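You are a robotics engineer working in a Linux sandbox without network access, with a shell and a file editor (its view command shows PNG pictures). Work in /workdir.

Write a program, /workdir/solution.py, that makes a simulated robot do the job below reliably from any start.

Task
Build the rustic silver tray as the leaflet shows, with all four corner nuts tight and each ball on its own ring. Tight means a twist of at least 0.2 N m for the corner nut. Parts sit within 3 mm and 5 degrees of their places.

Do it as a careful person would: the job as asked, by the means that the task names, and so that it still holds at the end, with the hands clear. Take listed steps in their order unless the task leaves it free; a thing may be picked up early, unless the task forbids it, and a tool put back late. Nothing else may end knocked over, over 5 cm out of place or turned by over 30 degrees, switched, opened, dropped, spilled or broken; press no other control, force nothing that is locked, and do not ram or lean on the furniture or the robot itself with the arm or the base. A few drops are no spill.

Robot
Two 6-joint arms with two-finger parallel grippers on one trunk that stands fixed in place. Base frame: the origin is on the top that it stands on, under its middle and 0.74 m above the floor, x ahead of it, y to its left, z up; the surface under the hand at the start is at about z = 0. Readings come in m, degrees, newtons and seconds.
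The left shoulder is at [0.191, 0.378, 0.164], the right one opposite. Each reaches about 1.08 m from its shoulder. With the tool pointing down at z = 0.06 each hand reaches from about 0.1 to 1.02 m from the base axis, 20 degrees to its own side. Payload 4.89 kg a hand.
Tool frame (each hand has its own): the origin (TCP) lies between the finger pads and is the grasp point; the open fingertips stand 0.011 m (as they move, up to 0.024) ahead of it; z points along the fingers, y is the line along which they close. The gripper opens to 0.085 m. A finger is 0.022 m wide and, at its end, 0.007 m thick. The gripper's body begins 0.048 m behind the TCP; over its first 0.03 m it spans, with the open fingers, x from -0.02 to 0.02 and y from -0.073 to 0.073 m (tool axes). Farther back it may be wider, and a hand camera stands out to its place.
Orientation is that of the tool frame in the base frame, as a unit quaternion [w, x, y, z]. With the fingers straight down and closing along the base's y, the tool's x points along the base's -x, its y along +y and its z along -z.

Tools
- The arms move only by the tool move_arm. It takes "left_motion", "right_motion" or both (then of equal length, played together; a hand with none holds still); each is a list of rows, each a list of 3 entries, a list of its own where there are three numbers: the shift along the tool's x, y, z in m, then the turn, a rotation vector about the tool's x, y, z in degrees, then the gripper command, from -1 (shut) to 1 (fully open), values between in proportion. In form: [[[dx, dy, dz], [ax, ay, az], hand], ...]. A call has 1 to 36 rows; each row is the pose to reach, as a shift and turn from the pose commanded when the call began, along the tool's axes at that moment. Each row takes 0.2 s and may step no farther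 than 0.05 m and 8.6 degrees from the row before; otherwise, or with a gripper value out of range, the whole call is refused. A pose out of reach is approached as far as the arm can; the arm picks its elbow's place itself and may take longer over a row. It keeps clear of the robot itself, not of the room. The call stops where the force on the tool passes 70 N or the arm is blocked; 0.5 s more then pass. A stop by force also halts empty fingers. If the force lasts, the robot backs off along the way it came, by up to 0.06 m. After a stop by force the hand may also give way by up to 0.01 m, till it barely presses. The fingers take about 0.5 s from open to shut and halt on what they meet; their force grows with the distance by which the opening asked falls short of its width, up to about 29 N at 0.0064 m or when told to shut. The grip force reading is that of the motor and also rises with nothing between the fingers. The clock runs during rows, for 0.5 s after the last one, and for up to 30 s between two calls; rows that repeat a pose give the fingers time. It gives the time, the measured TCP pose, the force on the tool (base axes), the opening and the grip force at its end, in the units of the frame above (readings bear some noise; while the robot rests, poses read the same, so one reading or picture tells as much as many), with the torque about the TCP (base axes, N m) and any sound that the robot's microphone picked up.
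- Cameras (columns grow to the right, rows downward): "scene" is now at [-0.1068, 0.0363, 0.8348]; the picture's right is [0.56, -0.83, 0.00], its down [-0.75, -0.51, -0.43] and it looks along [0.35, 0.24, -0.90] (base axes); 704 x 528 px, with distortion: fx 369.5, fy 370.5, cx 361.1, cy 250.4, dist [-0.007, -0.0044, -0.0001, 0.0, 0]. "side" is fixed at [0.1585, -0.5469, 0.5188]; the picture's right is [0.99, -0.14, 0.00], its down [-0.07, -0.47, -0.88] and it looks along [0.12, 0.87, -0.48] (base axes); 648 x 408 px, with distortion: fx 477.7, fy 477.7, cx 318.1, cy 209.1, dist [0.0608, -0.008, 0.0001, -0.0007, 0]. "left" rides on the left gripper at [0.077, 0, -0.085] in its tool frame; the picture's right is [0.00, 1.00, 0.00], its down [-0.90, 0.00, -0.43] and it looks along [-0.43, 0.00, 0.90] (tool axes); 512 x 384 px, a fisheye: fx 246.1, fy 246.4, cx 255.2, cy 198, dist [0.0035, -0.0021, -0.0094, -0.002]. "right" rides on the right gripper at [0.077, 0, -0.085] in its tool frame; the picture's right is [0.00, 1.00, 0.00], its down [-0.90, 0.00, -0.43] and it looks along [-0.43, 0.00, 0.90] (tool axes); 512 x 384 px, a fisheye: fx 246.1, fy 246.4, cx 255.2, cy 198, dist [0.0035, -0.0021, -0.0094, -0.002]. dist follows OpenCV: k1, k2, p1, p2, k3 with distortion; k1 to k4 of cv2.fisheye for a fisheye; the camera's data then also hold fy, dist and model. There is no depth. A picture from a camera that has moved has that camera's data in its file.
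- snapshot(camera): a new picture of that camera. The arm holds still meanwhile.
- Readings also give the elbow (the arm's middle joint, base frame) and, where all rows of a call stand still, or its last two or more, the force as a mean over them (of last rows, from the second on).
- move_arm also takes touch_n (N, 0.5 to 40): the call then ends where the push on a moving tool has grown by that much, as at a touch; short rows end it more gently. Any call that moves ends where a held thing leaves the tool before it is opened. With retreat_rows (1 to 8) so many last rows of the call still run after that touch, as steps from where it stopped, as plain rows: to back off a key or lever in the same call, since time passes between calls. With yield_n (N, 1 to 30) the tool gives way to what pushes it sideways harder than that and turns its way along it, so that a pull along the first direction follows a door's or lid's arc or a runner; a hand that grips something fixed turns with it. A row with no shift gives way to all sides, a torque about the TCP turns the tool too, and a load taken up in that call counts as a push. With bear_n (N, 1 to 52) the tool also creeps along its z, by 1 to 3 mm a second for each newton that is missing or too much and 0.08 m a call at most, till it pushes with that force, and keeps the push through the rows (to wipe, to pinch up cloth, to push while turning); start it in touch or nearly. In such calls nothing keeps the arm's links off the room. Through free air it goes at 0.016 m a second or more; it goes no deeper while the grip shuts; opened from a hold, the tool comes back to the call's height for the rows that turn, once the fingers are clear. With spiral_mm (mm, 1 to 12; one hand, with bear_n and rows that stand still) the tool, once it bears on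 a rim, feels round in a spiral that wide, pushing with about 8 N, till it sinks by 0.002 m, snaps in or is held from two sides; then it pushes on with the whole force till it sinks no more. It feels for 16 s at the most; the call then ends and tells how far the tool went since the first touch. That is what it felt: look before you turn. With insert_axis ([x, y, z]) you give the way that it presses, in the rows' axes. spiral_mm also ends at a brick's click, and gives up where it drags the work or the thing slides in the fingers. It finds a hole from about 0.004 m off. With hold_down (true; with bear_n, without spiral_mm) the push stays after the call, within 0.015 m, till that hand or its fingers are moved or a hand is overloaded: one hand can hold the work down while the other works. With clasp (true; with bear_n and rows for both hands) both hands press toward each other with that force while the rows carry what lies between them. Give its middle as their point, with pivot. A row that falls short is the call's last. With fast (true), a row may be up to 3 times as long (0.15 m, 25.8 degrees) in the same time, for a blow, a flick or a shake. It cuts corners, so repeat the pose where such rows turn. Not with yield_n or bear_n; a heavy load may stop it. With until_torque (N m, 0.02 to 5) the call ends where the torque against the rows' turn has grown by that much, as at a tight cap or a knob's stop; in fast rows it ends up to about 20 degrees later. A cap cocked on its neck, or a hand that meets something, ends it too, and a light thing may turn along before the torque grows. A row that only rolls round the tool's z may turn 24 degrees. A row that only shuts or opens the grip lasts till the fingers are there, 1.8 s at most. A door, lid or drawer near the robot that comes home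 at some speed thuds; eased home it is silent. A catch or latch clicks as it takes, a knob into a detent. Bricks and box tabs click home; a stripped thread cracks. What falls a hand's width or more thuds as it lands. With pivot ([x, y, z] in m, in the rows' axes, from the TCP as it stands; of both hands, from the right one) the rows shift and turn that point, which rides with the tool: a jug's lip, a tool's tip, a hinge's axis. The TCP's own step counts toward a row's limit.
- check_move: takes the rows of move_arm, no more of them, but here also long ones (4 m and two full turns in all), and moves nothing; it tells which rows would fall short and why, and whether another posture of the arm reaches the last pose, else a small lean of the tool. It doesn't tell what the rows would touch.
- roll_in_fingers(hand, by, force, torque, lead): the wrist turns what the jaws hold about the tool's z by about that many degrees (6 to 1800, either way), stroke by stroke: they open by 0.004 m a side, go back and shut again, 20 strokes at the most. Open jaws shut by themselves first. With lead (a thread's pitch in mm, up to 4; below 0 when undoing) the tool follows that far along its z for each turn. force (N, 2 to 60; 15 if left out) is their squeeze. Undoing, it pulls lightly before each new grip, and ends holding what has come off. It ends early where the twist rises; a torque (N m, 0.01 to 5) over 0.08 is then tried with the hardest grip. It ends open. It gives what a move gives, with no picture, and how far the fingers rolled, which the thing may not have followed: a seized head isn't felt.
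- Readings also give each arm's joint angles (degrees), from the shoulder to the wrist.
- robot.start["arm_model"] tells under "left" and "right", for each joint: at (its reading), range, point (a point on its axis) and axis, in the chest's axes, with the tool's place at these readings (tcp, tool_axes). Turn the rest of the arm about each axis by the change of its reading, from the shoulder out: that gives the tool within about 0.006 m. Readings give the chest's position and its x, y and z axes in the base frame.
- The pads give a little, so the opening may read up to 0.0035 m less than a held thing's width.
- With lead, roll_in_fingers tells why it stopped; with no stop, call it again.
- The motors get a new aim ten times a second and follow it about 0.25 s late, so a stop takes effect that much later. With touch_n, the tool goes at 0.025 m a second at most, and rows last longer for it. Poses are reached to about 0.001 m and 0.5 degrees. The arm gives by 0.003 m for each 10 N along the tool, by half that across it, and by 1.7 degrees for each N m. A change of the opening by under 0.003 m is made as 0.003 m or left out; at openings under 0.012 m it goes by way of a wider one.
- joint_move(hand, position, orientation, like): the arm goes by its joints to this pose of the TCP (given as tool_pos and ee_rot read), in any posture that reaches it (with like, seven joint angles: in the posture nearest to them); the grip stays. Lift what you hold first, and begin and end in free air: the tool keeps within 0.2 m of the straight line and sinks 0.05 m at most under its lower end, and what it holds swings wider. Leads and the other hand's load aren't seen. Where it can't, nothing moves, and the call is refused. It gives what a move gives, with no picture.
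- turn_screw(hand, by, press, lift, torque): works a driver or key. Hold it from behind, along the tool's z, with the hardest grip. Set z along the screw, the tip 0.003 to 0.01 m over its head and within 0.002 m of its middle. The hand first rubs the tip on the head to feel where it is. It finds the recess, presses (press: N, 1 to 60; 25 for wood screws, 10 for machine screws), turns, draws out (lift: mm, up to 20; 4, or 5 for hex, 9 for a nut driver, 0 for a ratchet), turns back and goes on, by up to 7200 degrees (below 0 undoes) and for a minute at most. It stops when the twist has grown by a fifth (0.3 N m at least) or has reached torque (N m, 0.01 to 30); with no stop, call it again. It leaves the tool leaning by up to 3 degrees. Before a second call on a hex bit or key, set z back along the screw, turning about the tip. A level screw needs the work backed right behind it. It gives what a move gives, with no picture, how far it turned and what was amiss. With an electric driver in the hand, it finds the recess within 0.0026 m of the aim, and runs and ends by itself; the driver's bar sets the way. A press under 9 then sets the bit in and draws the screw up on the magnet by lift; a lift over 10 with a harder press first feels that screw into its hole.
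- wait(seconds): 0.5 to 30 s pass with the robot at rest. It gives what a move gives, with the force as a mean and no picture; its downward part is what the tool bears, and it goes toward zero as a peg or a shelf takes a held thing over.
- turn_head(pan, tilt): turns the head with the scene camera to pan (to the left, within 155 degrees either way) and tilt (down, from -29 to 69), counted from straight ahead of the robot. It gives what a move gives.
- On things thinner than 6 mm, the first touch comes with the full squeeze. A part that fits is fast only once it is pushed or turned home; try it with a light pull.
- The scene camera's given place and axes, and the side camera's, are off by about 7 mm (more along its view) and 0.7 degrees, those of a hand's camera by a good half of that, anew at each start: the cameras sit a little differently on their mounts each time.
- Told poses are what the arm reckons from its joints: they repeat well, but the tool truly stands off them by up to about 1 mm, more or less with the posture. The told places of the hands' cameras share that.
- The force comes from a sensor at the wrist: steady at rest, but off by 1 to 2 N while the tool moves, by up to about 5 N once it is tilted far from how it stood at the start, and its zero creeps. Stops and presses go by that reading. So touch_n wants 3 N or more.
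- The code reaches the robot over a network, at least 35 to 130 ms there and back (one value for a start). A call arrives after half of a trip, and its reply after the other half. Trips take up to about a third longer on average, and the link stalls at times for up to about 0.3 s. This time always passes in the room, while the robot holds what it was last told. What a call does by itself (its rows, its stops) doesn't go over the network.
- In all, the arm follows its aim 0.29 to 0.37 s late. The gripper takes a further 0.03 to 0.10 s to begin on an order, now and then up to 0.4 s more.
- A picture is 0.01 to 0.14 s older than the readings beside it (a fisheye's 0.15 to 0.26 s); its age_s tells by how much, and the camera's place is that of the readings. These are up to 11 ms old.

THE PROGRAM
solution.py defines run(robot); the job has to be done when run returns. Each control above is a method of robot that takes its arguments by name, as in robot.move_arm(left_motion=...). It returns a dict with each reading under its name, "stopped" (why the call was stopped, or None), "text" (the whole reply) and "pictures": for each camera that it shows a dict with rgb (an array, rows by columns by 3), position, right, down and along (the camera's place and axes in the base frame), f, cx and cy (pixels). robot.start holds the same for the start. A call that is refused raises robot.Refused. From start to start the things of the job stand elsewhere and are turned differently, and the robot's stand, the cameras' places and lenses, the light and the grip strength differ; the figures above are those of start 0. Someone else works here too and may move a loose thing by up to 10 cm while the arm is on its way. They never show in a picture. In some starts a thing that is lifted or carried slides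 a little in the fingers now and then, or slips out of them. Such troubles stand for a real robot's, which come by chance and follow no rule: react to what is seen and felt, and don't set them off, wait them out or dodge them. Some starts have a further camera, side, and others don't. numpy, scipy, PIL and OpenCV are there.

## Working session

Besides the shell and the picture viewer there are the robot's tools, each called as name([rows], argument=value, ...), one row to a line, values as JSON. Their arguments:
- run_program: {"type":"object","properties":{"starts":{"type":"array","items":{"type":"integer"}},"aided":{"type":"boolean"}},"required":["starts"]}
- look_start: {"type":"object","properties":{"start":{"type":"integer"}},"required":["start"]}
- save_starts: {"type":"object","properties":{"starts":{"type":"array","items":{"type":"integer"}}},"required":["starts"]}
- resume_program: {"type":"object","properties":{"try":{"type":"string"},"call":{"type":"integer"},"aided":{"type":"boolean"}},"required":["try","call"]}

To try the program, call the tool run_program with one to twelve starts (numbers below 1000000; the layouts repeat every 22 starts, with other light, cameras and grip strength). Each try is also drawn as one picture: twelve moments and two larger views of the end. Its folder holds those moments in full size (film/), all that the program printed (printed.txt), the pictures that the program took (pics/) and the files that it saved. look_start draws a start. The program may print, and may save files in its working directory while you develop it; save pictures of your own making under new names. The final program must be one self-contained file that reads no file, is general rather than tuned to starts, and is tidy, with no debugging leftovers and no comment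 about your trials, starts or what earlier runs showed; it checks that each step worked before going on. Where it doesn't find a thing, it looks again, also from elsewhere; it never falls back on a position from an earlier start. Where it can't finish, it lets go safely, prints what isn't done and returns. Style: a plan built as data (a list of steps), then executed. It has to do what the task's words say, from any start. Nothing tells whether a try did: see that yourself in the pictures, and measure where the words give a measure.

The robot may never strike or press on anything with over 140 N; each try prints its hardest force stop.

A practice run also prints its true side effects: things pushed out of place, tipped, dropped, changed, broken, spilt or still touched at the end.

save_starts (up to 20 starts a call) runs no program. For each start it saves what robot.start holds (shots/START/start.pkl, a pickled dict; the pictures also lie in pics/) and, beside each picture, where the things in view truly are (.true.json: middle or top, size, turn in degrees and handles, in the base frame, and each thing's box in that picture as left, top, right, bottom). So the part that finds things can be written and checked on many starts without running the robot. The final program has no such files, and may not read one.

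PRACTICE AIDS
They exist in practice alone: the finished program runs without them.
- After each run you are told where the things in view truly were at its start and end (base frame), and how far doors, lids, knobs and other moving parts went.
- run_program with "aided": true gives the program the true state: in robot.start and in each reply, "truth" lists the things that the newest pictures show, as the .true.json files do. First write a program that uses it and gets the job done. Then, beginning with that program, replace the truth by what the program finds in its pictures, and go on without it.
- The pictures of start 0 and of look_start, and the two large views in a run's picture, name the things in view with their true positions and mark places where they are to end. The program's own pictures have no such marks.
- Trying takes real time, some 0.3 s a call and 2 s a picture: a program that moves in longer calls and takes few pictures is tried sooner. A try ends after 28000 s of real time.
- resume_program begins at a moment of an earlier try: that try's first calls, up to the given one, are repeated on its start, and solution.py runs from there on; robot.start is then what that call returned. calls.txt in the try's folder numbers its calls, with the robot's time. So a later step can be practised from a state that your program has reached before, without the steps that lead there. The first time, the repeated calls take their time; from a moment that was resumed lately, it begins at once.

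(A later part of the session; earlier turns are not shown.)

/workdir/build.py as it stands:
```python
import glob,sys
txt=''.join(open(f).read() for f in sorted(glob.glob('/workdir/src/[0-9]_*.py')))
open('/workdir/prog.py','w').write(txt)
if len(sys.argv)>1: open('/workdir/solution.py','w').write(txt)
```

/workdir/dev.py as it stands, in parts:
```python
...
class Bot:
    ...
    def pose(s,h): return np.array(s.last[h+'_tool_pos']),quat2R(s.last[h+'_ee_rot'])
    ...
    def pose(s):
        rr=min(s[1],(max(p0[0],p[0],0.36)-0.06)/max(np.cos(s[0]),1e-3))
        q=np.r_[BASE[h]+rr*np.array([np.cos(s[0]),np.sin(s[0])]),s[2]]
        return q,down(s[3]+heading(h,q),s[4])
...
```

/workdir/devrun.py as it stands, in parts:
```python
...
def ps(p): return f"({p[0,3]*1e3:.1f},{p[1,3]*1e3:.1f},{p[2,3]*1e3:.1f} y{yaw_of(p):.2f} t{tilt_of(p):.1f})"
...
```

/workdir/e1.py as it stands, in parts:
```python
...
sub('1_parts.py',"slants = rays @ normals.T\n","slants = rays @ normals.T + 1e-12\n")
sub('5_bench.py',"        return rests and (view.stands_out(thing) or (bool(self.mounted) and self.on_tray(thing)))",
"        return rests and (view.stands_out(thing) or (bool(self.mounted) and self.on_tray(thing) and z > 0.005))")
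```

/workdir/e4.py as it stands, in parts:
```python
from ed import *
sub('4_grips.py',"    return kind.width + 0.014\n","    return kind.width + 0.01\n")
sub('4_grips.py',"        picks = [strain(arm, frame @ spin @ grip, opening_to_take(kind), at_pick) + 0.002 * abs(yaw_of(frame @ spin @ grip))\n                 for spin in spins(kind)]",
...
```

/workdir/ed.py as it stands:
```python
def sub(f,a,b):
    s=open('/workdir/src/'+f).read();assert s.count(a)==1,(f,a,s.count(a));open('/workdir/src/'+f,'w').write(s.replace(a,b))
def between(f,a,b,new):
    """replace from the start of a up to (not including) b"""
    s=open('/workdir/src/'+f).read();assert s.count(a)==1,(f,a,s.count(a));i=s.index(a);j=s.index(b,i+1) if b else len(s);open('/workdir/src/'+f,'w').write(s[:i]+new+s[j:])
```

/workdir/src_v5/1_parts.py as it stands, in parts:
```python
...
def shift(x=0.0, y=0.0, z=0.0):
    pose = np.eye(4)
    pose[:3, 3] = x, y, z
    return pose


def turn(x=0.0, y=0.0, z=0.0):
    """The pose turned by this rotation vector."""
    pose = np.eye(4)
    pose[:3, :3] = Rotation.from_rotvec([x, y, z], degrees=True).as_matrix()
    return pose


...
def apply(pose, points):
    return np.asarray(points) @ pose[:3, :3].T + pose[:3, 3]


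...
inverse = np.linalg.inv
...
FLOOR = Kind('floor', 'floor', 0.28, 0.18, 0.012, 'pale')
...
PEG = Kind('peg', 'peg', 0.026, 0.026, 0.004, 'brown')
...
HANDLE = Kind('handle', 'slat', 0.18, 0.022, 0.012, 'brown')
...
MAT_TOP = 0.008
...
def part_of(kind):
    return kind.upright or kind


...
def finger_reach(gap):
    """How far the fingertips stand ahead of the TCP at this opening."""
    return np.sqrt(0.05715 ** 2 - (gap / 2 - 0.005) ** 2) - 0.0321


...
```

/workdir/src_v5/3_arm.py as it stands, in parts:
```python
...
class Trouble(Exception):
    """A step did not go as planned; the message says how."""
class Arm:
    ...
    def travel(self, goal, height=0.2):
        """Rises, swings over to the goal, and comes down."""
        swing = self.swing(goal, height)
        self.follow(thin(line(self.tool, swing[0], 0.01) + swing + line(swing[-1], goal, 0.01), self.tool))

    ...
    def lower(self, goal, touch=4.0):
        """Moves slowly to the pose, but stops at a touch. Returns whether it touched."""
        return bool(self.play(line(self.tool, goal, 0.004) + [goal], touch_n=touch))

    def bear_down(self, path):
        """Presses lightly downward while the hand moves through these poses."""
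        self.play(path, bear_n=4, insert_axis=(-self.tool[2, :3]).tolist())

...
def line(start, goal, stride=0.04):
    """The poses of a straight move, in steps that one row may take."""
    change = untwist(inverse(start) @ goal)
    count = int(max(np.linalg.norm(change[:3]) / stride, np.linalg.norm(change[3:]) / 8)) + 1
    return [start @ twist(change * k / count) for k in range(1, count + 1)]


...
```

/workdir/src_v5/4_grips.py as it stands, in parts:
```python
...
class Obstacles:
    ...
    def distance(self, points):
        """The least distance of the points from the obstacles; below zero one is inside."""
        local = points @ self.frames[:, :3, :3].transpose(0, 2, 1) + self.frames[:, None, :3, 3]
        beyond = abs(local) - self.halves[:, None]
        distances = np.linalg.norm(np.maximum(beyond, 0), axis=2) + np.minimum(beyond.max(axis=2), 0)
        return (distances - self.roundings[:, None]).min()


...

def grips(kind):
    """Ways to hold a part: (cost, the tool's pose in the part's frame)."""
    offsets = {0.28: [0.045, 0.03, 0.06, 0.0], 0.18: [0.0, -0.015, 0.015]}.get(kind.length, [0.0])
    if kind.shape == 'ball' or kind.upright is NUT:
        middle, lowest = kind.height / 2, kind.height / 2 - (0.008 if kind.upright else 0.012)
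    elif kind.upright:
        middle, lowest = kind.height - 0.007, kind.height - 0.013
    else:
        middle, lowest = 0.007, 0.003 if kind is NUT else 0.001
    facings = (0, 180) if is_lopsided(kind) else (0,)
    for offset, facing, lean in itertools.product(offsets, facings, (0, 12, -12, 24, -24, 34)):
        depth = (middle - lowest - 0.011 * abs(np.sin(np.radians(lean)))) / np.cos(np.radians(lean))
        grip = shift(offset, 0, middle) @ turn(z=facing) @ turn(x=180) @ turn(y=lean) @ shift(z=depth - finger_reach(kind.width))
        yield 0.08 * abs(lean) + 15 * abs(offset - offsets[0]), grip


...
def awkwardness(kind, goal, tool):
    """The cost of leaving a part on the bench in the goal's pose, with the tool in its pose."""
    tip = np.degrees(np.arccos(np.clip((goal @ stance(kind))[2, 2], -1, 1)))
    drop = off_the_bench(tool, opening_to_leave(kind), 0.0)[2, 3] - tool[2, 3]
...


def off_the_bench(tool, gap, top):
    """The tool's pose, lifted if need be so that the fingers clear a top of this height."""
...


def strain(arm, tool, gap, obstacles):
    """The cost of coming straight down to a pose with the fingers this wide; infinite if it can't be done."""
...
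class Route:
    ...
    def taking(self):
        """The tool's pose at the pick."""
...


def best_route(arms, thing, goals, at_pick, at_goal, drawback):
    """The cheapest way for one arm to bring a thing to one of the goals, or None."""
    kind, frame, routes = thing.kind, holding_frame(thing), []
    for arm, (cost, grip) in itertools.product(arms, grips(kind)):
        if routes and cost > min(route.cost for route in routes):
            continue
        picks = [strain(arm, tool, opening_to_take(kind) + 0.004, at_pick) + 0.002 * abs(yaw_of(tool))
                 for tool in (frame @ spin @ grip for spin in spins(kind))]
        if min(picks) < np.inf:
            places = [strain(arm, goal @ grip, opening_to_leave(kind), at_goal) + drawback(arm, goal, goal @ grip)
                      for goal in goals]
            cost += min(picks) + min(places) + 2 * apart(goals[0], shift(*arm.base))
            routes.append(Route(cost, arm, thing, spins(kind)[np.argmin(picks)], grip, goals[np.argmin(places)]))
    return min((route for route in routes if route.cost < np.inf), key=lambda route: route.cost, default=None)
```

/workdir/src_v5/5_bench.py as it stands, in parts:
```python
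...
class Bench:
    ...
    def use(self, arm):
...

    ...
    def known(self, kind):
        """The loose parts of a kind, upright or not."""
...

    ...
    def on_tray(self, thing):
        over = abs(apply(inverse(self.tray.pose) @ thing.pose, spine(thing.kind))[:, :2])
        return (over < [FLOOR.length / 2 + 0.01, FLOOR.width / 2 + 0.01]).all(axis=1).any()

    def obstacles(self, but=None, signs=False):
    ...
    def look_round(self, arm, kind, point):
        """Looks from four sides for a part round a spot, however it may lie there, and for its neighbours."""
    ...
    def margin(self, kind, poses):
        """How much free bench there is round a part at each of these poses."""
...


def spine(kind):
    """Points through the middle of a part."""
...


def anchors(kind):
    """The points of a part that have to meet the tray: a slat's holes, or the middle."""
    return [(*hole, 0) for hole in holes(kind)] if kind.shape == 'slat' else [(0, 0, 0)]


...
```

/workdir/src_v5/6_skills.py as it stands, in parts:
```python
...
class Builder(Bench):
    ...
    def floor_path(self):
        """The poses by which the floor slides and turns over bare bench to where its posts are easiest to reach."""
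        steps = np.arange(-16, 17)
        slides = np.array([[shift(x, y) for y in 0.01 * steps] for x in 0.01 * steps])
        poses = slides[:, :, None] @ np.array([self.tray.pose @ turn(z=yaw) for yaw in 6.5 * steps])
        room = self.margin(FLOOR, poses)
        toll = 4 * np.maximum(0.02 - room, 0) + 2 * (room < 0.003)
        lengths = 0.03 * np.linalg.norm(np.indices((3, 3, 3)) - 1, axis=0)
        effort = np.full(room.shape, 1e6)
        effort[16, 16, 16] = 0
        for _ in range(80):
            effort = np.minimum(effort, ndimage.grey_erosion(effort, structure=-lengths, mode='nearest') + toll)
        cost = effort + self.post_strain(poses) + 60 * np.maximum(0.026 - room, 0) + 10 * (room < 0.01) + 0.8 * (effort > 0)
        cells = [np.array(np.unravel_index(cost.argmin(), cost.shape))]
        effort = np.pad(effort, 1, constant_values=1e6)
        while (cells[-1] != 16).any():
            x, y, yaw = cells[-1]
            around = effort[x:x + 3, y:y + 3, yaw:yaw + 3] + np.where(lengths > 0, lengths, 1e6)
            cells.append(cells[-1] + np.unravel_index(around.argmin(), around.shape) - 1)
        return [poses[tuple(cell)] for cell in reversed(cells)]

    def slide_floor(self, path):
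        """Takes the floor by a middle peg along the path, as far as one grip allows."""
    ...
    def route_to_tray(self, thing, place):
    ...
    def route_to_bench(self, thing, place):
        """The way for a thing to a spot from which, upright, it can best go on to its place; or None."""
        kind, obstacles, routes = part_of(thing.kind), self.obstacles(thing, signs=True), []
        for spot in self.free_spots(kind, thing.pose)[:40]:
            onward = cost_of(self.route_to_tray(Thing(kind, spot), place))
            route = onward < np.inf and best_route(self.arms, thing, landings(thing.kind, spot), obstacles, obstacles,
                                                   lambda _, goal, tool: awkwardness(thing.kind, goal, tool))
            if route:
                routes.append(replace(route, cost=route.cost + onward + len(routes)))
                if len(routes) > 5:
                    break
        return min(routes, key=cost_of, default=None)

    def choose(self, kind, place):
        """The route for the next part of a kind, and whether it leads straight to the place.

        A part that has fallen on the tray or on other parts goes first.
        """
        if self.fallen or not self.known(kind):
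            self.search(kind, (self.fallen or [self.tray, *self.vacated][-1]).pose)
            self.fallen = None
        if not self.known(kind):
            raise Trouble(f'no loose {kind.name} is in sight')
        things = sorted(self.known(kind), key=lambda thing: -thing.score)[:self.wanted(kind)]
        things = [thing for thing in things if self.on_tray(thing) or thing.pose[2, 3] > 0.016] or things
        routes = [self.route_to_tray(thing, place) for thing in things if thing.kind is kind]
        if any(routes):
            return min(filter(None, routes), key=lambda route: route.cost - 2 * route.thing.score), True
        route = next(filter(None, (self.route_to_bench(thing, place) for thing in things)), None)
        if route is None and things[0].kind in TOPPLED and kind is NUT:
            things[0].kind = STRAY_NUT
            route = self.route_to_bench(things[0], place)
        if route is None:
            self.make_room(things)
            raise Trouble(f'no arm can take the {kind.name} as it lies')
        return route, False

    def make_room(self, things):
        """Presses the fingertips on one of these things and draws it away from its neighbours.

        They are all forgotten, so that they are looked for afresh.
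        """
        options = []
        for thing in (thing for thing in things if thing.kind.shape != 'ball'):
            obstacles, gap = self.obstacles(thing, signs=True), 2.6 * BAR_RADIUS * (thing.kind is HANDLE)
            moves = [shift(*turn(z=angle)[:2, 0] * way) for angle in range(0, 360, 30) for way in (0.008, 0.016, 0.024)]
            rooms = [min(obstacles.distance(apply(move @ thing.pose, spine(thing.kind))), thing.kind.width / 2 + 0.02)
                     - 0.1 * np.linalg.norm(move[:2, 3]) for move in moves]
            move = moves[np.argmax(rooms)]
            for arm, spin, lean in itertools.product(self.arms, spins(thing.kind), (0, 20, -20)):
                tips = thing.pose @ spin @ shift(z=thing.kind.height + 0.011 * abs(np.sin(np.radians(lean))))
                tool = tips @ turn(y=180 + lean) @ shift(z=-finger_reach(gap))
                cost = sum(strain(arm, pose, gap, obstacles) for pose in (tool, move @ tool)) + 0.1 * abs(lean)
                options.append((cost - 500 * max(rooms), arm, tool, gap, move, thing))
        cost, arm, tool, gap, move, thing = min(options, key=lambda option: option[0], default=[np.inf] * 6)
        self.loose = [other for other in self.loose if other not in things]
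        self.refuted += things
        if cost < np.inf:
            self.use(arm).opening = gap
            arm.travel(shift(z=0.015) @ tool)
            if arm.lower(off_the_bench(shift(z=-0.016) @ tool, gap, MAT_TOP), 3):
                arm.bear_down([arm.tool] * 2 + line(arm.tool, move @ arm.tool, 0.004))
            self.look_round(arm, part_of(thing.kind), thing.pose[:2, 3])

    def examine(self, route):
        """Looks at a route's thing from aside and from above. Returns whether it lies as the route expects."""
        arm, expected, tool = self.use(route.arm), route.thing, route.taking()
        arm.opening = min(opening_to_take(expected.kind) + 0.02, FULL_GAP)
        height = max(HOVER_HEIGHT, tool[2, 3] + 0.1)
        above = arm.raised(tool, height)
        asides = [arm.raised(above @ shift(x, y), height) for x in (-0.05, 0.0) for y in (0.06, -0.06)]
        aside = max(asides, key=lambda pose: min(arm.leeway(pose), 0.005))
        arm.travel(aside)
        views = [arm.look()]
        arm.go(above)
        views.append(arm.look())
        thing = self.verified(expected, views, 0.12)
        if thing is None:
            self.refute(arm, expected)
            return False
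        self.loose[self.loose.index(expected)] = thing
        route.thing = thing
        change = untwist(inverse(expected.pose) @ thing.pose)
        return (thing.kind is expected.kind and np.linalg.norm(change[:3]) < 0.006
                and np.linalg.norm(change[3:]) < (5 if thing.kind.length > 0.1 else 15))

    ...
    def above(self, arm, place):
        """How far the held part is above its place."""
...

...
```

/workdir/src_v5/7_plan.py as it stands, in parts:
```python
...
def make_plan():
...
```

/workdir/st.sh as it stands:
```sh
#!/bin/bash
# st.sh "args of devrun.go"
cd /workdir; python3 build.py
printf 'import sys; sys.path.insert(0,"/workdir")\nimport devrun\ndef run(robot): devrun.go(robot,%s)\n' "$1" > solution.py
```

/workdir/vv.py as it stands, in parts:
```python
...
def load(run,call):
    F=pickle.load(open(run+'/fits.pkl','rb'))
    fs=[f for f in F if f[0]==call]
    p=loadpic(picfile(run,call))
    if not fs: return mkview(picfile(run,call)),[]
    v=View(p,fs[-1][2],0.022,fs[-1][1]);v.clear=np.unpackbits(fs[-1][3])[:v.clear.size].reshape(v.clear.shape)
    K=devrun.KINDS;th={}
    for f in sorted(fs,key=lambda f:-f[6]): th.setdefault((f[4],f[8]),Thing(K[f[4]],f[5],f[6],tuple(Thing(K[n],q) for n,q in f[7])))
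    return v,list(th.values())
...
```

```bash
cd /workdir && python3 vv.py 3 600 38.59:273r 38.59:275r 38.59:279r 38.59:281r 38.59:441r 38.59:443r 38.59:450r 38.59:454r 38.59:456r 2>&1 | tail -3; python3 - <<'E'
import re
s=open('/workdir/vv.py').read()
s=s.replace("F=pickle.load(open(run+'/fits.pkl','rb'))","F=pickle.load(open(run+'/fits.pkl','rb')) if __import__('os').path.exists(run+'/fits.pkl') else []")
open('/workdir/vv.py','w').write(s)
E
python3 vv.py 3 600 38.59:273r 38.59:275r 38.59:279r 38.59:281r 38.59:441r 38.59:443r 38.59:450r 38.59:454r 38.59:456r
```

```text
    F=pickle.load(open(run+'/fits.pkl','rb'))
                  ~~~~^^^^^^^^^^^^^^^^^^^^^^
FileNotFoundError: [Errno 2] No such file or directory: 'runs/038_start59/fits.pkl'
```

View /workdir/v/m1.png

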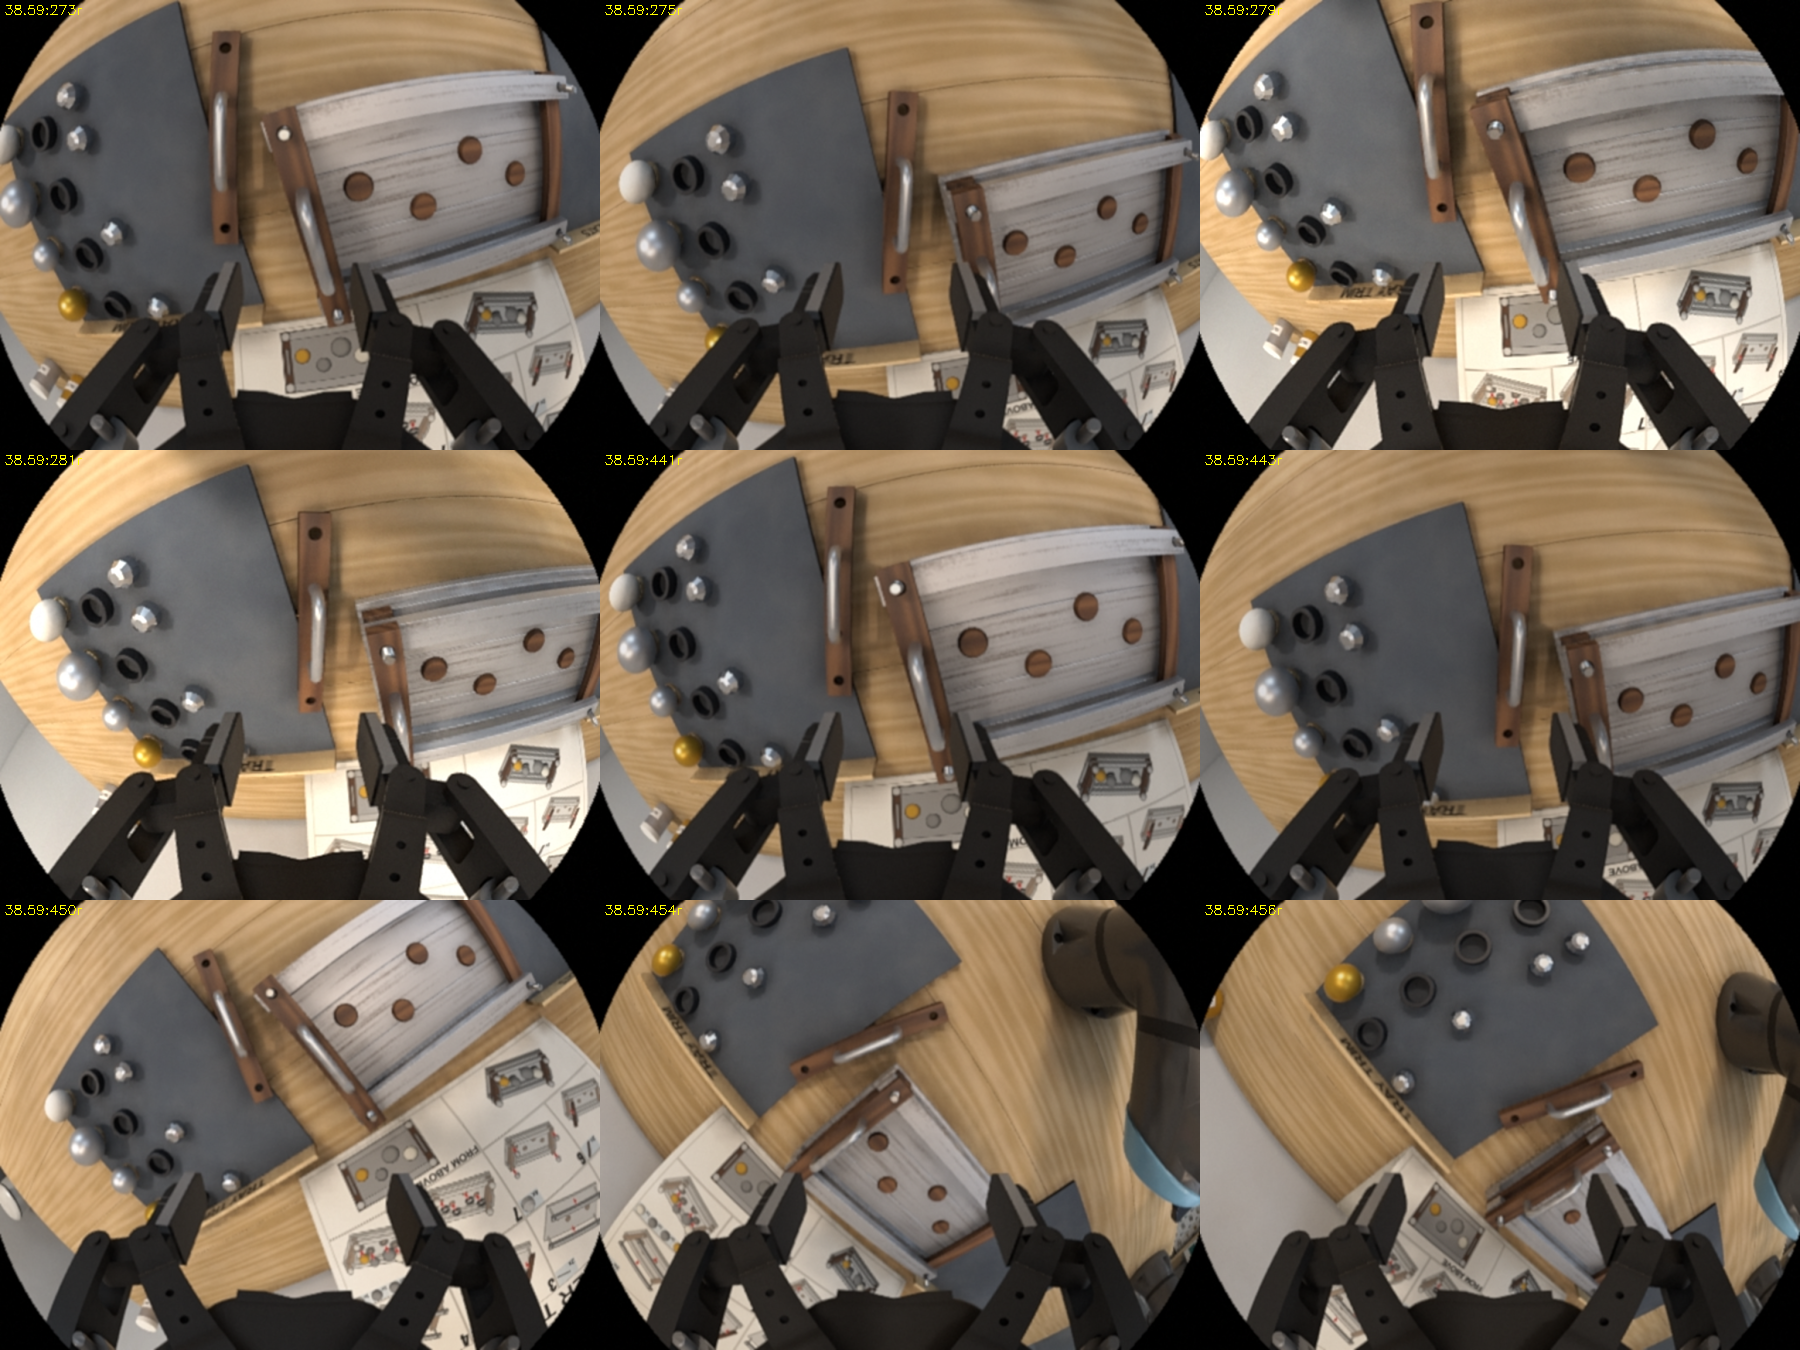

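```bash
cd /workdir && ./st.sh "stop=10" && cat solution.py && cat lg.sh
```

```text
import sys; sys.path.insert(0,"/workdir")
import devrun
def run(robot): devrun.go(robot,stop=10)
#!/bin/bash
# lg.sh RUN [from-regex]
sed -n "/${2:-.}/,\$p" /workdir/runs/$1*/log.txt | grep -v "track True" | sed 's/stopped in row.*(\(left\|right\) hand)[^[]*//; s/stopped in row [0-9]* //' | cut -c1-${3:-165}
```

run_program(starts=[59], aided=true)

```text
start 59: the program ran to its end; ended at 1864 s after 593 calls; force stops 0; side effects: none; picture: runs/039_start59/film.png
truly, at the start (base frame, m): plank floor middle [0.305, -0.3, 0.035], turned 169.0 degrees; long slat middle [0.368, -0.12, 0.014], turned 0.0 degrees; long slat middle [0.368, -0.074, 0.014], turned 0.0 degrees; long slat middle [0.368, -0.028, 0.014], turned 0.0 degrees; long slat middle [0.368, 0.018, 0.014], turned 0.0 degrees; short slat middle [0.353, 0.064, 0.014], turned 0.0 degrees; short slat middle [0.353, 0.11, 0.014], turned 0.0 degrees; tray handle middle [0.352, -0.48, 0.028], turned 165.0 degrees; tray handle middle [0.353, -0.568, 0.03], turned 0.0 degrees; ball ring middle [0.276, -0.679, 0.016], turned -90.0 degrees; white plastered ball middle [0.258, -0.743, 0.033], turned -90.0 degrees; ball ring middle [0.349, -0.679, 0.016], turned -90.0 degrees; large silver ball middle [0.331, -0.743, 0.039], turned -90.0 degrees; ball ring middle [0.422, -0.679, 0.016], turned -90.0 degrees; small silver ball middle [0.404, -0.743, 0.029], turned -90.0 degrees; ball ring middle [0.495, -0.679, 0.016], turned -90.0 degrees
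truly, at the end (base frame, m): plank floor middle [0.424, -0.302, 0.035], turned 89.0 degrees; long slat middle [0.499, -0.304, 0.018], turned 89.0 degrees; long slat middle [0.349, -0.302, 0.042], turned 89.0 degrees; long slat middle [0.499, -0.303, 0.042], turned 89.0 degrees; long slat middle [0.349, -0.301, 0.018], turned 89.0 degrees; short slat middle [0.426, -0.177, 0.03], turned -1.0 degrees; short slat middle [0.423, -0.427, 0.03], turned 179.0 degrees; tray handle middle [0.355, -0.484, 0.028], turned 166.0 degrees; tray handle middle [0.423, -0.427, 0.07], turned -1.0 degrees; ball ring middle [0.276, -0.679, 0.016], turned -90.0 degrees; white plastered ball middle [0.258, -0.743, 0.033], turned -90.0 degrees; ball ring middle [0.349, -0.679, 0.016], turned -90.0 degrees; large silver ball middle [0.331, -0.743, 0.039], turned -90.0 degrees; ball ring middle [0.422, -0.679, 0.016], turned -90.0 degrees; small silver ball middle [0.404, -0.743, 0.029], turned -90.0 degrees; ball ring middle [0.495, -0.679, 0.016], turned -90.0 degrees
222 layer 4: handle 1: the right arm did not get to [ 0.35 -0.57  0.09]: s
270 layer 4: handle 2: no arm can take the handle as it lies
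283 layer 4: handle 2: no arm can take the handle as it lies
414 layer 4: handle 2: no loose handle is in sight
444 layer 4: handle 2: the fingers missed the handle
460 layer 4: handle 2: no arm can take the handle as it lies
593 layer 4: handle 2: no loose handle is in sight
repeated trouble
real 1478
```

```bash
cd /workdir && ./lg.sh 039_start59 "." 220 | head -22; ./lg.sh 039_start59 "step 8" 260 | head -90
```

```text
[0] == step 0 find the parts clock 0.0 real 0
[29] calib left [ 0.05  3.53 -2.84 -0.03 -0.15 -0.27] (303.7,-301.5,0.0 y-10.67 t0.0) 0.94
[40] calib right [ 1.56  3.44 -9.22  0.23  0.11 -0.33] (304.7,-300.3,0.0 y-10.63 t0.0) 0.93
[40] survey back 0.519 [-0.94  0.52] (304.7,-300.3,0.0 y-10.63 t0.0) 
   long slat: (366.9,-121.3,8.7 y-0.19 t0.2)0.94 (366.9,16.7,8.9 y-0.03 t0.0)0.92 (367.9,-74.0,9.0 y0.03 t0.1)0.91 (366.9,-29.3,9.0 y-0.05 t0.1)0.91
   short slat: (351.9,62.5,8.3 y0.11 t0.1)0.94 (351.7,108.4,8.5 y-0.11 t0.0)0.93
   handle: (353.2,-483.5,7.1 y-12.44 t0.1)0.73 (353.4,-568.7,7.8 y-0.40 t0.4)0.73
   cap nut: (499.2,-613.6,7.6 y-0.00 t0.0)0.63 (258.2,-623.3,7.2 y-0.00 t0.0)0.62 (304.4,-623.3,7.3 y-0.00 t0.0)0.60 (404.2,-623.8,7.7 y-0.00 t0.0)0.58
   ring: (422.6,-680.1,7.4 y-0.00 t0.0)0.84 (349.9,-679.9,7.2 y-0.00 t0.0)0.75 (496.0,-680.3,7.6 y-0.00 t0.0)0.74 (276.9,-680.4,6.9 y-0.00 t0.0)0.72
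   white ball: (258.2,-744.2,8.6 y-0.00 t0.0)0.98
   large silver ball: (332.4,-744.7,7.4 y-0.00 t0.0)0.93
   small silver ball: (406.2,-744.8,6.7 y-0.00 t0.0)0.87
   gold ball: (479.9,-744.5,6.2 y-0.00 t0.0)0.93
[40] ## done: find the parts
[40] == step 1 lay the floor within reach clock 129.0 real 76
[40] path 14 (304.7,-300.3,0.0 y-10.63 t0.0) (414.7,-300.3,0.0 y-88.63 t0.0) strain 105.46 -> 0.00
[44]   touch (335.2,-284.6,35.2 y-10.67 t0.1) dz 3.9
[51]   track False 1 (415.2,-300.3,0.0 y-88.41 t0.0) 0.92
[51]   find_tray (409.2,-306.5,0.0 y-74.31 t0.0) 0.94
[51] path 4 (409.2,-306.5,0.0 y-74.31 t0.0) (419.2,-306.5,0.0 y-93.81 t0.0) strain 0.00 -> 0.13
[55]   touch (381.7,-285.7,35.2 y0.69 t0.2) dz 3.9
[62]   find_tray (419.6,-306.1,0.0 y-92.81 t0.0) 0.93
[212] == step 8 layer 4: handle 1 clock 454.7 real 249
[212] choose handle right cost 1.14 (353.4,-568.7,7.8 y-0.40 t0.4) tool (353.2,-568.7,33.5 y-0.40 t0.4) -> (413.3,-430.8,73.7 y177.63 t0.0)
[216]   examine True (353.4,-568.3,8.1 y0.02 t0.7) 0.78
[222]   STOP 
[222] ## layer 4: handle 1: the right arm did not get to [ 0.35 -0.57  0.09]: 
[232]   note handle(353.4,-572.8,8.1 y-0.39 t1.5)0.74 handle(352.8,-485.1,5.7 y-15.22 t11.4)0.68 ring(422.8,-679.5,8.0 y-0.00 t0.0)0.81 ring(276.5,-680.0,7.5 y-0.00 t0.0)0.74 ring(349.7,-679.5,8.4 y-0.00 t0.0)0.73 cap nut(500.3,-612.9,6.3 y-0.00 t0.0)0.64 cap 
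[232]   looked round handle [ 353. -569.] missing False TILTED tray handle(352,-480,28 y165.0 t10)
[232]   searched handle missing False
[232] choose handle right cost 1.47 (353.4,-572.8,8.1 y-0.39 t1.5) tool (353.4,-572.4,33.9 y179.61 t0.8) -> (413.3,-430.8,73.7 y177.63 t0.0)
[236]   examine True (353.4,-572.3,8.5 y-0.42 t0.6) 0.68
[242]   held [-0.45  0.18 25.74 -0.    0.   -0.06] 0.72 gap 0.0221 TRUE-est [ 0.6 -0.   0.2] tilt 0
[242]   carry 0.13
[244]   held [-0.45  0.18 25.74 -0.    0.   -0.06] 0.72 gap 0.0221 TRUE-est [-0.5  0.3  0. ] tilt 1
[249]   held [-0.45  0.18 25.74 -0.    0.   -0.06] 0.72 gap 0.0221 TRUE-est [ 0.2 -0.5  0.9] tilt 0
[249]   misfit 0.57 line_up 0.72 [-0.3  -0.39 28.85 -0.34 -0.24  0.08]
[251]   bear held z 48.2 grip 35.8 F[-0.7  0.5  6.3] M[0.02 0.18 0.03] gap 0.0221
[252]   touch (413.8,-430.4,74.0 y177.71 t0.4) dz 3.3
[252]   slip_on True held z 48.3 grip 35.9 F[ 0.5 -0.1  1.1] M[0.   0.16 0.02] gap 0.0221
[259]   misfit 0.88 sighted 0.46 [-0.31 -0.77 -0.41  0.   -0.25  0.04]
[259]   sighted True z 47.6 t0.2 0.46
[259] ## done: layer 4: handle 1
[259] == step 9 layer 4: handle 2 clock 565.4 real 335
[261]   touch (353.0,-477.9,47.2 y-15.19 t11.6) dz 10.5
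[270]   note handle(351.7,-486.1,14.9 y-13.33 t8.5)0.57 cap nut(304.6,-623.7,7.0 y-0.00 t0.0)0.63 cap nut(405.0,-623.6,7.2 y-0.00 t0.0)0.61
[270]   looked round handle [ 353. -485.] missing False TILTED tray handle(352,-481,28 y165.0 t10)
[270]   made room ['handle(352.8,-485.1,5.7 y-15.22 t11.4)']
[270] ## layer 4: handle 2: no arm can take the handle as it lies
[274]   touch (355.5,-481.0,72.1 y-13.69 t8.1) dz 35.8
[283]   note cap nut(304.5,-623.7,6.4 y-0.00 t0.0)0.61 cap nut(405.1,-623.8,6.8 y-0.00 t0.0)0.61
[283]   looked round handle [ 352. -486.] missing True TILTED tray handle(353,-482,28 y165.0 t11)
[283]   made room ['handle(351.7,-486.1,14.9 y-13.33 t8.5)']
[283] ## layer 4: handle 2: no arm can take the handle as it lies
[293]   note gold ball(478.3,-743.9,8.1 y-0.00 t0.0)0.90 large silver ball(331.4,-743.5,10.8 y-0.00 t0.0)0.88 small silver ball(404.8,-743.9,8.1 y-0.00 t0.0)0.82 ring(422.7,-679.5,7.8 y-0.00 t0.0)0.78 ring(495.8,-679.5,7.6 y-0.00 t0.0)0.77 ring(349.5,-679.4,7.
[293]   looked round handle [ 420. -614.] missing True TILTED tray handle(353,-482,28 y165.0 t11)
[301]   note white ball(258.4,-744.1,10.3 y-0.00 t0.0)0.96 ring(276.7,-679.9,7.5 y-0.00 t0.0)0.77 ring(350.0,-679.8,6.8 y-0.00 t0.0)0.75 cap nut(258.6,-623.5,6.7 y-0.00 t0.0)0.66 cap nut(304.8,-623.9,6.4 y-0.00 t0.0)0.65
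[301]   looked round handle [ 200. -614.] missing True TILTED tray handle(353,-482,28 y165.0 t11)
[309]   note 
[309]   looked round handle [ 420. -404.] missing True TILTED tray handle(353,-482,28 y165.0 t11)
[317]   note 
[317]   looked round handle [ 200. -404.] missing True TILTED tray handle(353,-482,28 y165.0 t11)
[325]   note gold ball(478.3,-743.2,8.5 y-0.00 t0.0)0.95 large silver ball(331.4,-743.6,10.9 y-0.00 t0.0)0.95 small silver ball(404.7,-743.4,8.2 y-0.00 t0.0)0.88 ring(422.7,-679.0,7.1 y-0.00 t0.0)0.80 ring(496.0,-679.1,7.3 y-0.00 t0.0)0.78
[325]   looked round handle [ 420. -824.] missing True TILTED 
[333]   note 
[333]   looked round handle [ 419. -305.] missing True TILTED tray handle(353,-482,28 y165.0 t11)
[341]   note white ball(258.1,-743.8,10.6 y-0.00 t0.0)0.98 large silver ball(331.6,-743.9,11.2 y-0.00 t0.0)0.96
[341]   looked round handle [ 200. -824.] missing True TILTED 
[349]   note 
[349]   looked round handle [ 420. -194.] missing True TILTED tray handle(353,-482,28 y165.0 t11)
[360]   note 
[360]   looked round handle [ 200. -194.] missing True TILTED 
[368]   note 
[368]   looked round handle [420.  16.] missing True TILTED 
[379]   note 
[379]   looked round handle [200.  16.] missing True TILTED 
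[390]   note 
[390]   looked round handle [420. 226.] missing True TILTED 
[398]   note 
[398]   looked round handle [200. 226.] missing True TILTED 
[406]   note 
[406]   looked round handle [420. 436.] missing True TILTED 
[414]   note 
[414]   looked round handle [200. 436.] missing True TILTED 
[414]   searched handle missing True
[414] ## layer 4: handle 2: no loose handle is in sight
[425]   note gold ball(478.4,-744.1,8.0 y-0.00 t0.0)0.90 large silver ball(331.4,-743.7,10.9 y-0.00 t0.0)0.87 small silver ball(404.8,-744.0,8.2 y-0.00 t0.0)0.84 handle(353.7,-486.8,5.9 y-14.74 t10.3)0.66 ring(422.8,-679.6,7.7 y-0.00 t0.0)0.79 ring(495.7,-679.
[425]   looked round handle [ 420. -614.] missing False TILTED tray handle(353,-482,28 y165.0 t11)
[425]   searched handle missing False
[425] choose handle right cost 5.00 (353.7,-486.8,5.9 y-14.74 t10.3) tool (353.3,-483.9,31.5 y-14.52 t5.6) -> (423.6,-180.4,73.7 y-2.17 t0.0)
[429]   examine True (353.3,-486.9,6.4 y-15.39 t10.7) 0.65
[434]   touch (353.2,-483.5,43.2 y-15.11 t6.1) dz 11.3
[444]   note handle(352.7,-487.3,14.0 y-13.57 t9.0)0.57 cap nut(304.5,-623.5,7.1 y-0.00 t0.0)0.62 cap nut(404.9,-623.6,7.3 y-0.00 t0.0)0.61
[444]   looked round handle [ 353. -487.] missing False TILTED tray handle(353,-482,28 y165.0 t11)
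[444] ## layer 4: handle 2: the fingers missed the handle
[451]   touch (347.4,-480.4,72.1 y-13.60 t18.6) dz 34.3
[460]   note 
[460]   looked round handle [ 353. -487.] missing True TILTED tray handle(355,-484,28 y166.0 t12)
[460]   made room ['handle(352.7,-487.3,14.0 y-13.57 t9.0)']
[460] ## layer 4: handle 2: no arm can take the handle as it lies
[472]   note gold ball(478.5,-744.2,7.7 y-0.00 t0.0)0.92 large silver ball(331.4,-743.9,10.4 y-0.00 t0.0)0.87 small silver ball(404.8,-744.2,7.9 y-0.00 t0.0)0.83 ring(422.8,-679.7,7.0 y-0.00 t0.0)0.80 ring(349.6,-679.5,7.5 y-0.00 t0.0)0.77 ring(496.0,-679.7,7.
[472]   looked round handle [ 420. -614.] missing True TILTED tray handle(355,-484,28 y166.0 t12)
[480]   note white ball(258.4,-744.0,10.5 y-0.00 t0.0)0.97 ring(276.6,-679.8,7.7 y-0.00 t0.0)0.79 ring(349.8,-679.8,7.0 y-0.00 t0.0)0.76 cap nut(258.4,-623.7,7.5 y-0.00 t0.0)0.65 cap nut(304.7,-624.0,6.4 y-0.00 t0.0)0.64
[480]   looked round handle [ 200. -614.] missing True TILTED tray handle(355,-484,28 y166.0 t12)
[488]   note 
[488]   looked round handle [ 420. -404.] missing True TILTED tray handle(355,-484,28 y166.0 t12)
[496]   note 
[496]   looked round handle [ 200. -404.] missing True TILTED tray handle(355,-484,28 y166.0 t12)
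[504]   note large silver ball(331.4,-743.7,11.0 y-0.00 t0.0)0.95 gold ball(478.2,-743.2,8.6 y-0.00 t0.0)0.95 small silver ball(404.5,-743.5,8.2 y-0.00 t0.0)0.89 ring(422.6,-679.2,7.3 y-0.00 t0.0)0.81 ring(495.9,-679.1,7.0 y-0.00 t0.0)0.76
[504]   looked round handle [ 420. -824.] missing True TILTED 
[512]   note 
[512]   looked round handle [ 419. -305.] missing True TILTED tray handle(355,-484,28 y166.0 t12)
```

```bash
cd /workdir && cat ed.py && cat > e5.py <<'E'
from ed import *
sub('4_grips.py','''def grips(kind):
    """Ways to hold a part: (cost, the tool's pose in the part's frame)."""
    offsets = {0.28: [0.045, 0.03, 0.06, 0.0], 0.18: [0.0, -0.015, 0.015]}.get(kind.length, [0.0])
''','''def grips(kind, anywhere=False):
    """Ways to hold a part: (cost, the tool's pose in the part's frame). Just to move it, its ends will do as well."""
    offsets = {0.28: [0.045, 0.03, 0.06, 0.0], 0.18: [0.0, -0.015, 0.015]}.get(kind.length, [0.0])
    if anywhere and kind.length > 0.1:
        offsets += [side * share * kind.length for side in (1, -1) for share in (0.22, 0.36)]
''')
sub('4_grips.py','''        yield 0.08 * abs(lean) + 15 * abs(offset - offsets[0]), grip
''','''        yield 0.08 * abs(lean) + (15 if offsets.index(offset) < 4 - (kind.length < 0.2) else 40) * abs(offset - offsets[0]), grip
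''')
E
grep -n "grips(" src/*.py
```

```text
def sub(f,a,b):
    s=open('/workdir/src/'+f).read();assert s.count(a)==1,(f,a,s.count(a));open('/workdir/src/'+f,'w').write(s.replace(a,b))
def between(f,a,b,new):
    """replace from the start of a up to (not including) b"""
    s=open('/workdir/src/'+f).read();assert s.count(a)==1,(f,a,s.count(a));i=s.index(a);j=s.index(b,i+1) if b else len(s);open('/workdir/src/'+f,'w').write(s[:i]+new+s[j:])
src/4_grips.py:46:def grips(kind):
src/4_grips.py:133:    for arm, (cost, grip) in itertools.product(arms, grips(kind)):
src/6_skills.py:9:NUT_GRIP = next(grips(NUT))[1]
```

```bash
cd /workdir && cat > e5.py <<'E'
from ed import *
sub('4_grips.py','''def grips(kind):
    """Ways to hold a part: (cost, the tool's pose in the part's frame)."""
    offsets = {0.28: [0.045, 0.03, 0.06, 0.0], 0.18: [0.0, -0.015, 0.015]}.get(kind.length, [0.0])
''','''def grips(kind, ends_too=False):
    """Ways to hold a part: (cost, the tool's pose in the part's frame). Just to move it, its ends will do too."""
    offsets = {0.28: [0.045, 0.03, 0.06, 0.0], 0.18: [0.0, -0.015, 0.015]}.get(kind.length, [0.0])
    ends = [share * kind.length for share in (0.23, -0.23, 0.36, -0.36) if ends_too and kind.length > 0.1]
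''')
sub('4_grips.py','itertools.product(offsets, facings,','itertools.product(offsets + ends, facings,')
sub('4_grips.py','15 * abs(offset - offsets[0]), grip','15 * abs(offset - offsets[0]) + 1.5 * (offset in ends), grip')
sub('4_grips.py','def best_route(arms, thing, goals, at_pick, at_goal, drawback):','def best_route(arms, thing, goals, at_pick, at_goal, drawback, ends_too=False):')
sub('4_grips.py','itertools.product(arms, grips(kind)):','itertools.product(arms, grips(kind, ends_too)):')
sub('6_skills.py','''lambda _, goal, tool: awkwardness(thing.kind, goal, tool))''','''lambda _, goal, tool: awkwardness(thing.kind, goal, tool), True)''')
sub('5_bench.py','''        over = abs(apply(inverse(self.tray.pose) @ thing.pose, spine(thing.kind))[:, :2])
        return (over < [FLOOR.length / 2 + 0.01, FLOOR.width / 2 + 0.01]).all(axis=1).any()
''','''        return floor_gap(self.tray.pose, thing) < 0.01
''')
sub('5_bench.py','''def anchors(kind):''','''def floor_gap(floors, thing):
    """How far the middle of a thing stays from a floor at each of these poses, seen from above."""
    points = np.insert(apply(thing.pose, spine(thing.kind)[::3]), 3, 1, axis=1).T
    beyond = abs(inverse(floors) @ points)[..., :2, :] - [[FLOOR.length / 2], [FLOOR.width / 2]]
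    return np.linalg.norm(np.maximum(beyond, 0), axis=-2).min(axis=-1)


def anchors(kind):''')
sub('6_skills.py','''        room = self.margin(FLOOR, poses)
''','''        gaps = [floor_gap(poses, thing) - 0.02 for thing in self.loose if not self.on_tray(thing)]
        room = np.min([self.margin(FLOOR, poses), *gaps], axis=0)
''')
sub('6_skills.py','''        A part that has fallen on the tray or on other parts goes first.
''','''        A part that has fallen on the tray or on other parts goes first, then one that the rising walls would hem in.
''')
sub('6_skills.py','''            return min(filter(None, routes), key=lambda route: route.cost - 2 * route.thing.score), True
''','''            return min(filter(None, routes), key=lambda route: route.cost - 2 * route.thing.score
                       + 100 * min(floor_gap(self.tray.pose, route.thing), 0.065)), True
''')
between('6_skills.py','''        if route is None:
            self.make_room(things)''','''    def examine(self''','''        if route is None:
            self.make_room(things)
            raise Trouble(f'no arm can take the {kind.name} as it lies')
        return route, False

    def make_room(self, things):
        """Slides the tray away if it crowds a part, or else draws one of these things away from its neighbours."""
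        path = self.floor_path() if self.tray.marks[0].kind is PEG else []
        if len(path) > 1 and not all(map(self.on_tray, things)):
            self.slide_floor(path)
        else:
            self.drag(things)

    def drag(self, things):
        """Presses the fingertips on one of these things and draws it to where it has more room.

        They are all forgotten, so that they are looked for afresh.
        """
        options = []
        for thing in (thing for thing in things if thing.kind.shape != 'ball'):
            kind, obstacles = thing.kind, self.obstacles(thing, signs=True)
            moves = [shift(*turn(z=angle)[:2, 0] * way) for angle in range(0, 360, 30) for way in (0.008, 0.016, 0.024)]
            rooms = [min(obstacles.distance(apply(move @ thing.pose, spine(kind))), kind.width / 2 + 0.02)
                     - 0.1 * np.linalg.norm(move[:2, 3]) for move in moves]
            move, end = moves[np.argmax(rooms)], kind.length / 2 - 0.028
            offsets = [0.0] * (kind is not HANDLE) + [end, -end] * (kind.length > 0.1)
            for arm, x, yaw, lean in itertools.product(self.arms, offsets, range(0, 360, 30), (0, 20, -20)):
                tips = thing.pose @ shift(x, 0, kind.height + 0.011 * abs(np.sin(np.radians(lean))))
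                tool = tips @ turn(z=yaw) @ turn(y=180 + lean) @ shift(z=-finger_reach(0.0))
                cost = sum(strain(arm, pose, 0.0, obstacles) for pose in (tool, move @ tool)) + 0.1 * abs(lean)
                options.append((cost + 20 * abs(x) - 500 * max(rooms), arm, tool, move, thing))
        cost, arm, tool, move, thing = min(options, key=lambda option: option[0], default=[np.inf] * 5)
        self.loose = [other for other in self.loose if other not in things]
        self.refuted += things
        if cost < np.inf:
            self.use(arm).opening = 0.0
            arm.travel(shift(z=0.015) @ tool)
            if arm.lower(off_the_bench(shift(z=-0.016) @ tool, 0.0, MAT_TOP), 3):
                arm.bear_down([arm.tool] * 2 + line(arm.tool, move @ arm.tool, 0.004))
            self.look_round(arm, part_of(thing.kind), thing.pose[:2, 3])

''')
E
python3 e5.py && python3 build.py && cat > t22.py <<'E'
from ev7 import *
b=pickle.load(open('runs/039_start59/state9.pkl','rb'))
plan=make_plan()
k,place=plan[9].arguments
t=time.time()
for th in b.known(HANDLE):
    print(ps(th.pose),floor_gap(b.tray.pose,th))
    r=b.route_to_tray(th,place);print('direct',r and r.cost,time.time()-t)
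    r=b.route_to_bench(th,place);print('relay',r and (r.cost,r.arm.hand,ps(r.taking()),ps(r.grip),ps(r.goal)),time.time()-t)
p=b.floor_path();print(len(p),ps(p[0]),ps(p[-1]),time.time()-t)
b=pickle.load(open('runs/039_start59/state8.pkl','rb'))
k,place=plan[8].arguments
r,d=b.choose(k,place);print(d,r.cost,r.arm.hand,ps(r.taking()),ps(r.goal))
E
python3 t22.py; cat sim1.py both.sh
```

```text
(352.8,-485.1,5.7 y-15.22 t11.4) 0.0335616048312233
direct None 0.0967094898223877
relay (np.float64(8.291577956283696), 'left', '(289.7,-465.4,28.1 y-14.95 t6.2)', '(64.8,0.0,25.7 y-180.00 t0.0)', '(260.0,-300.0,0.0 y90.00 t0.0)') 1.1789941787719727
1 (418.9,-305.3,0.0 y-92.17 t0.0) (418.9,-305.3,0.0 y-92.17 t0.0) 2.5399787425994873
True 1.5329191149047277 right (367.8,-486.8,32.8 y-12.44 t0.1) (413.3,-430.8,48.0 y-2.37 t0.0)
"""offline: survey cache + plan feasibility"""
import sys,pickle,os,time
from off import *
import devrun
from devrun import ps
class FR:
    start={**pickle.load(open('shots/16/start.pkl','rb')),'arm_model':{'left':{'point':[[.06,.42]]},'right':{'point':[[.06,-.42]]}}};n=0
devrun.RB[0]=FR
def bench(r):
    b=Builder(FR);fs=pics(r[5:]);views=[v for v in map(mkview,fs) if v.tool[2,3]>.27]
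    c=r+'/cache.pkl'
    if not os.path.exists(c):
        fl=[f for v in views for f in detect(v,Thing(FLOOR,shift(*v.tool[:2,3]),marks=BARE_PEGS),.2)]
        b.tray=distinct(fl)[0];seen=[]
        for v in views: seen+=b.note(on_bench(v,KIT,v.tool[:2,3],.23),v)
        ends=[abs(t.pose[0,0])*.14+t.pose[0,3] for t in seen if t.kind is LONG_SLAT];b.back=np.median(ends)+.012
        seen=distinct(t for t in seen if t.pose[0,3]<b.back+.01)
        b.loose=[t for k,n in KIT.items() for t in [t for t in seen if t.kind is k][:n]]
        pickle.dump((b.tray,b.back,b.loose),open(c,'wb'))
    b.tray,b.back,b.loose=pickle.load(open(c,'rb'));b.map_bench(views);b.overviews=views;return b
if __name__=='__main__':
  ims=[]
  for r in sorted(glob.glob('runs/008_*')):
    if len(sys.argv)>1 and int(r.split('start')[1])%2!=int(sys.argv[1]): continue
    b=bench(r);t0=time.time();path=b.floor_path();t1=time.time()-t0
    print(r[9:],'back %.3f'%b.back,np.round(b.ends,2),len(b.loose),ps(path[0]),'->',ps(path[-1]),len(path),'strain %.1f'%b.post_strain(path[-1]),'room %.3f min %.3f'%(b.margin(FLOOR,path[-1]),b.margin(FLOOR,np.array(path[1:] or path)).min()),'%.1fs'%t1)
    b.tray=replace(b.tray,pose=path[-1]);out=[]
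    for st in make_plan()[2:22]:
        k,pl=st.arguments;t0=time.time()
        if not any(t.kind is k for t in b.loose): out.append('none');continue
        try: ro,direct=b.choose(k,pl)
        except Trouble: out.append('FAIL');continue
        s=ro.arm.hand[0]+'%.1f'%ro.cost
        b.loose.remove(ro.thing);b.vacated.append(ro.thing)
        if not direct:
            ro=b.route_to_tray(Thing(k,ro.goal@stance(ro.thing.kind)),pl);s+='>'+ro.arm.hand[0]+'%.1f'%ro.cost
        if k is NUT:
            f,l=stroke_range(ro.arm,ro.goal@ro.grip,b.obstacles());s+=f'({l-f},{time.time()-t0:.0f}s)'
        out.append(s);b.mount(Thing(k,b.tray.pose@pl))
    print('   ',' '.join(out),flush=True)
export OMP_NUM_THREADS=1 OPENBLAS_NUM_THREADS=1
f=$1; shift; python3 $f 0 "$@" > o1.txt 2>&1 & python3 $f 1 "$@" > o2.txt 2>&1; wait; cat o1.txt o2.txt
```

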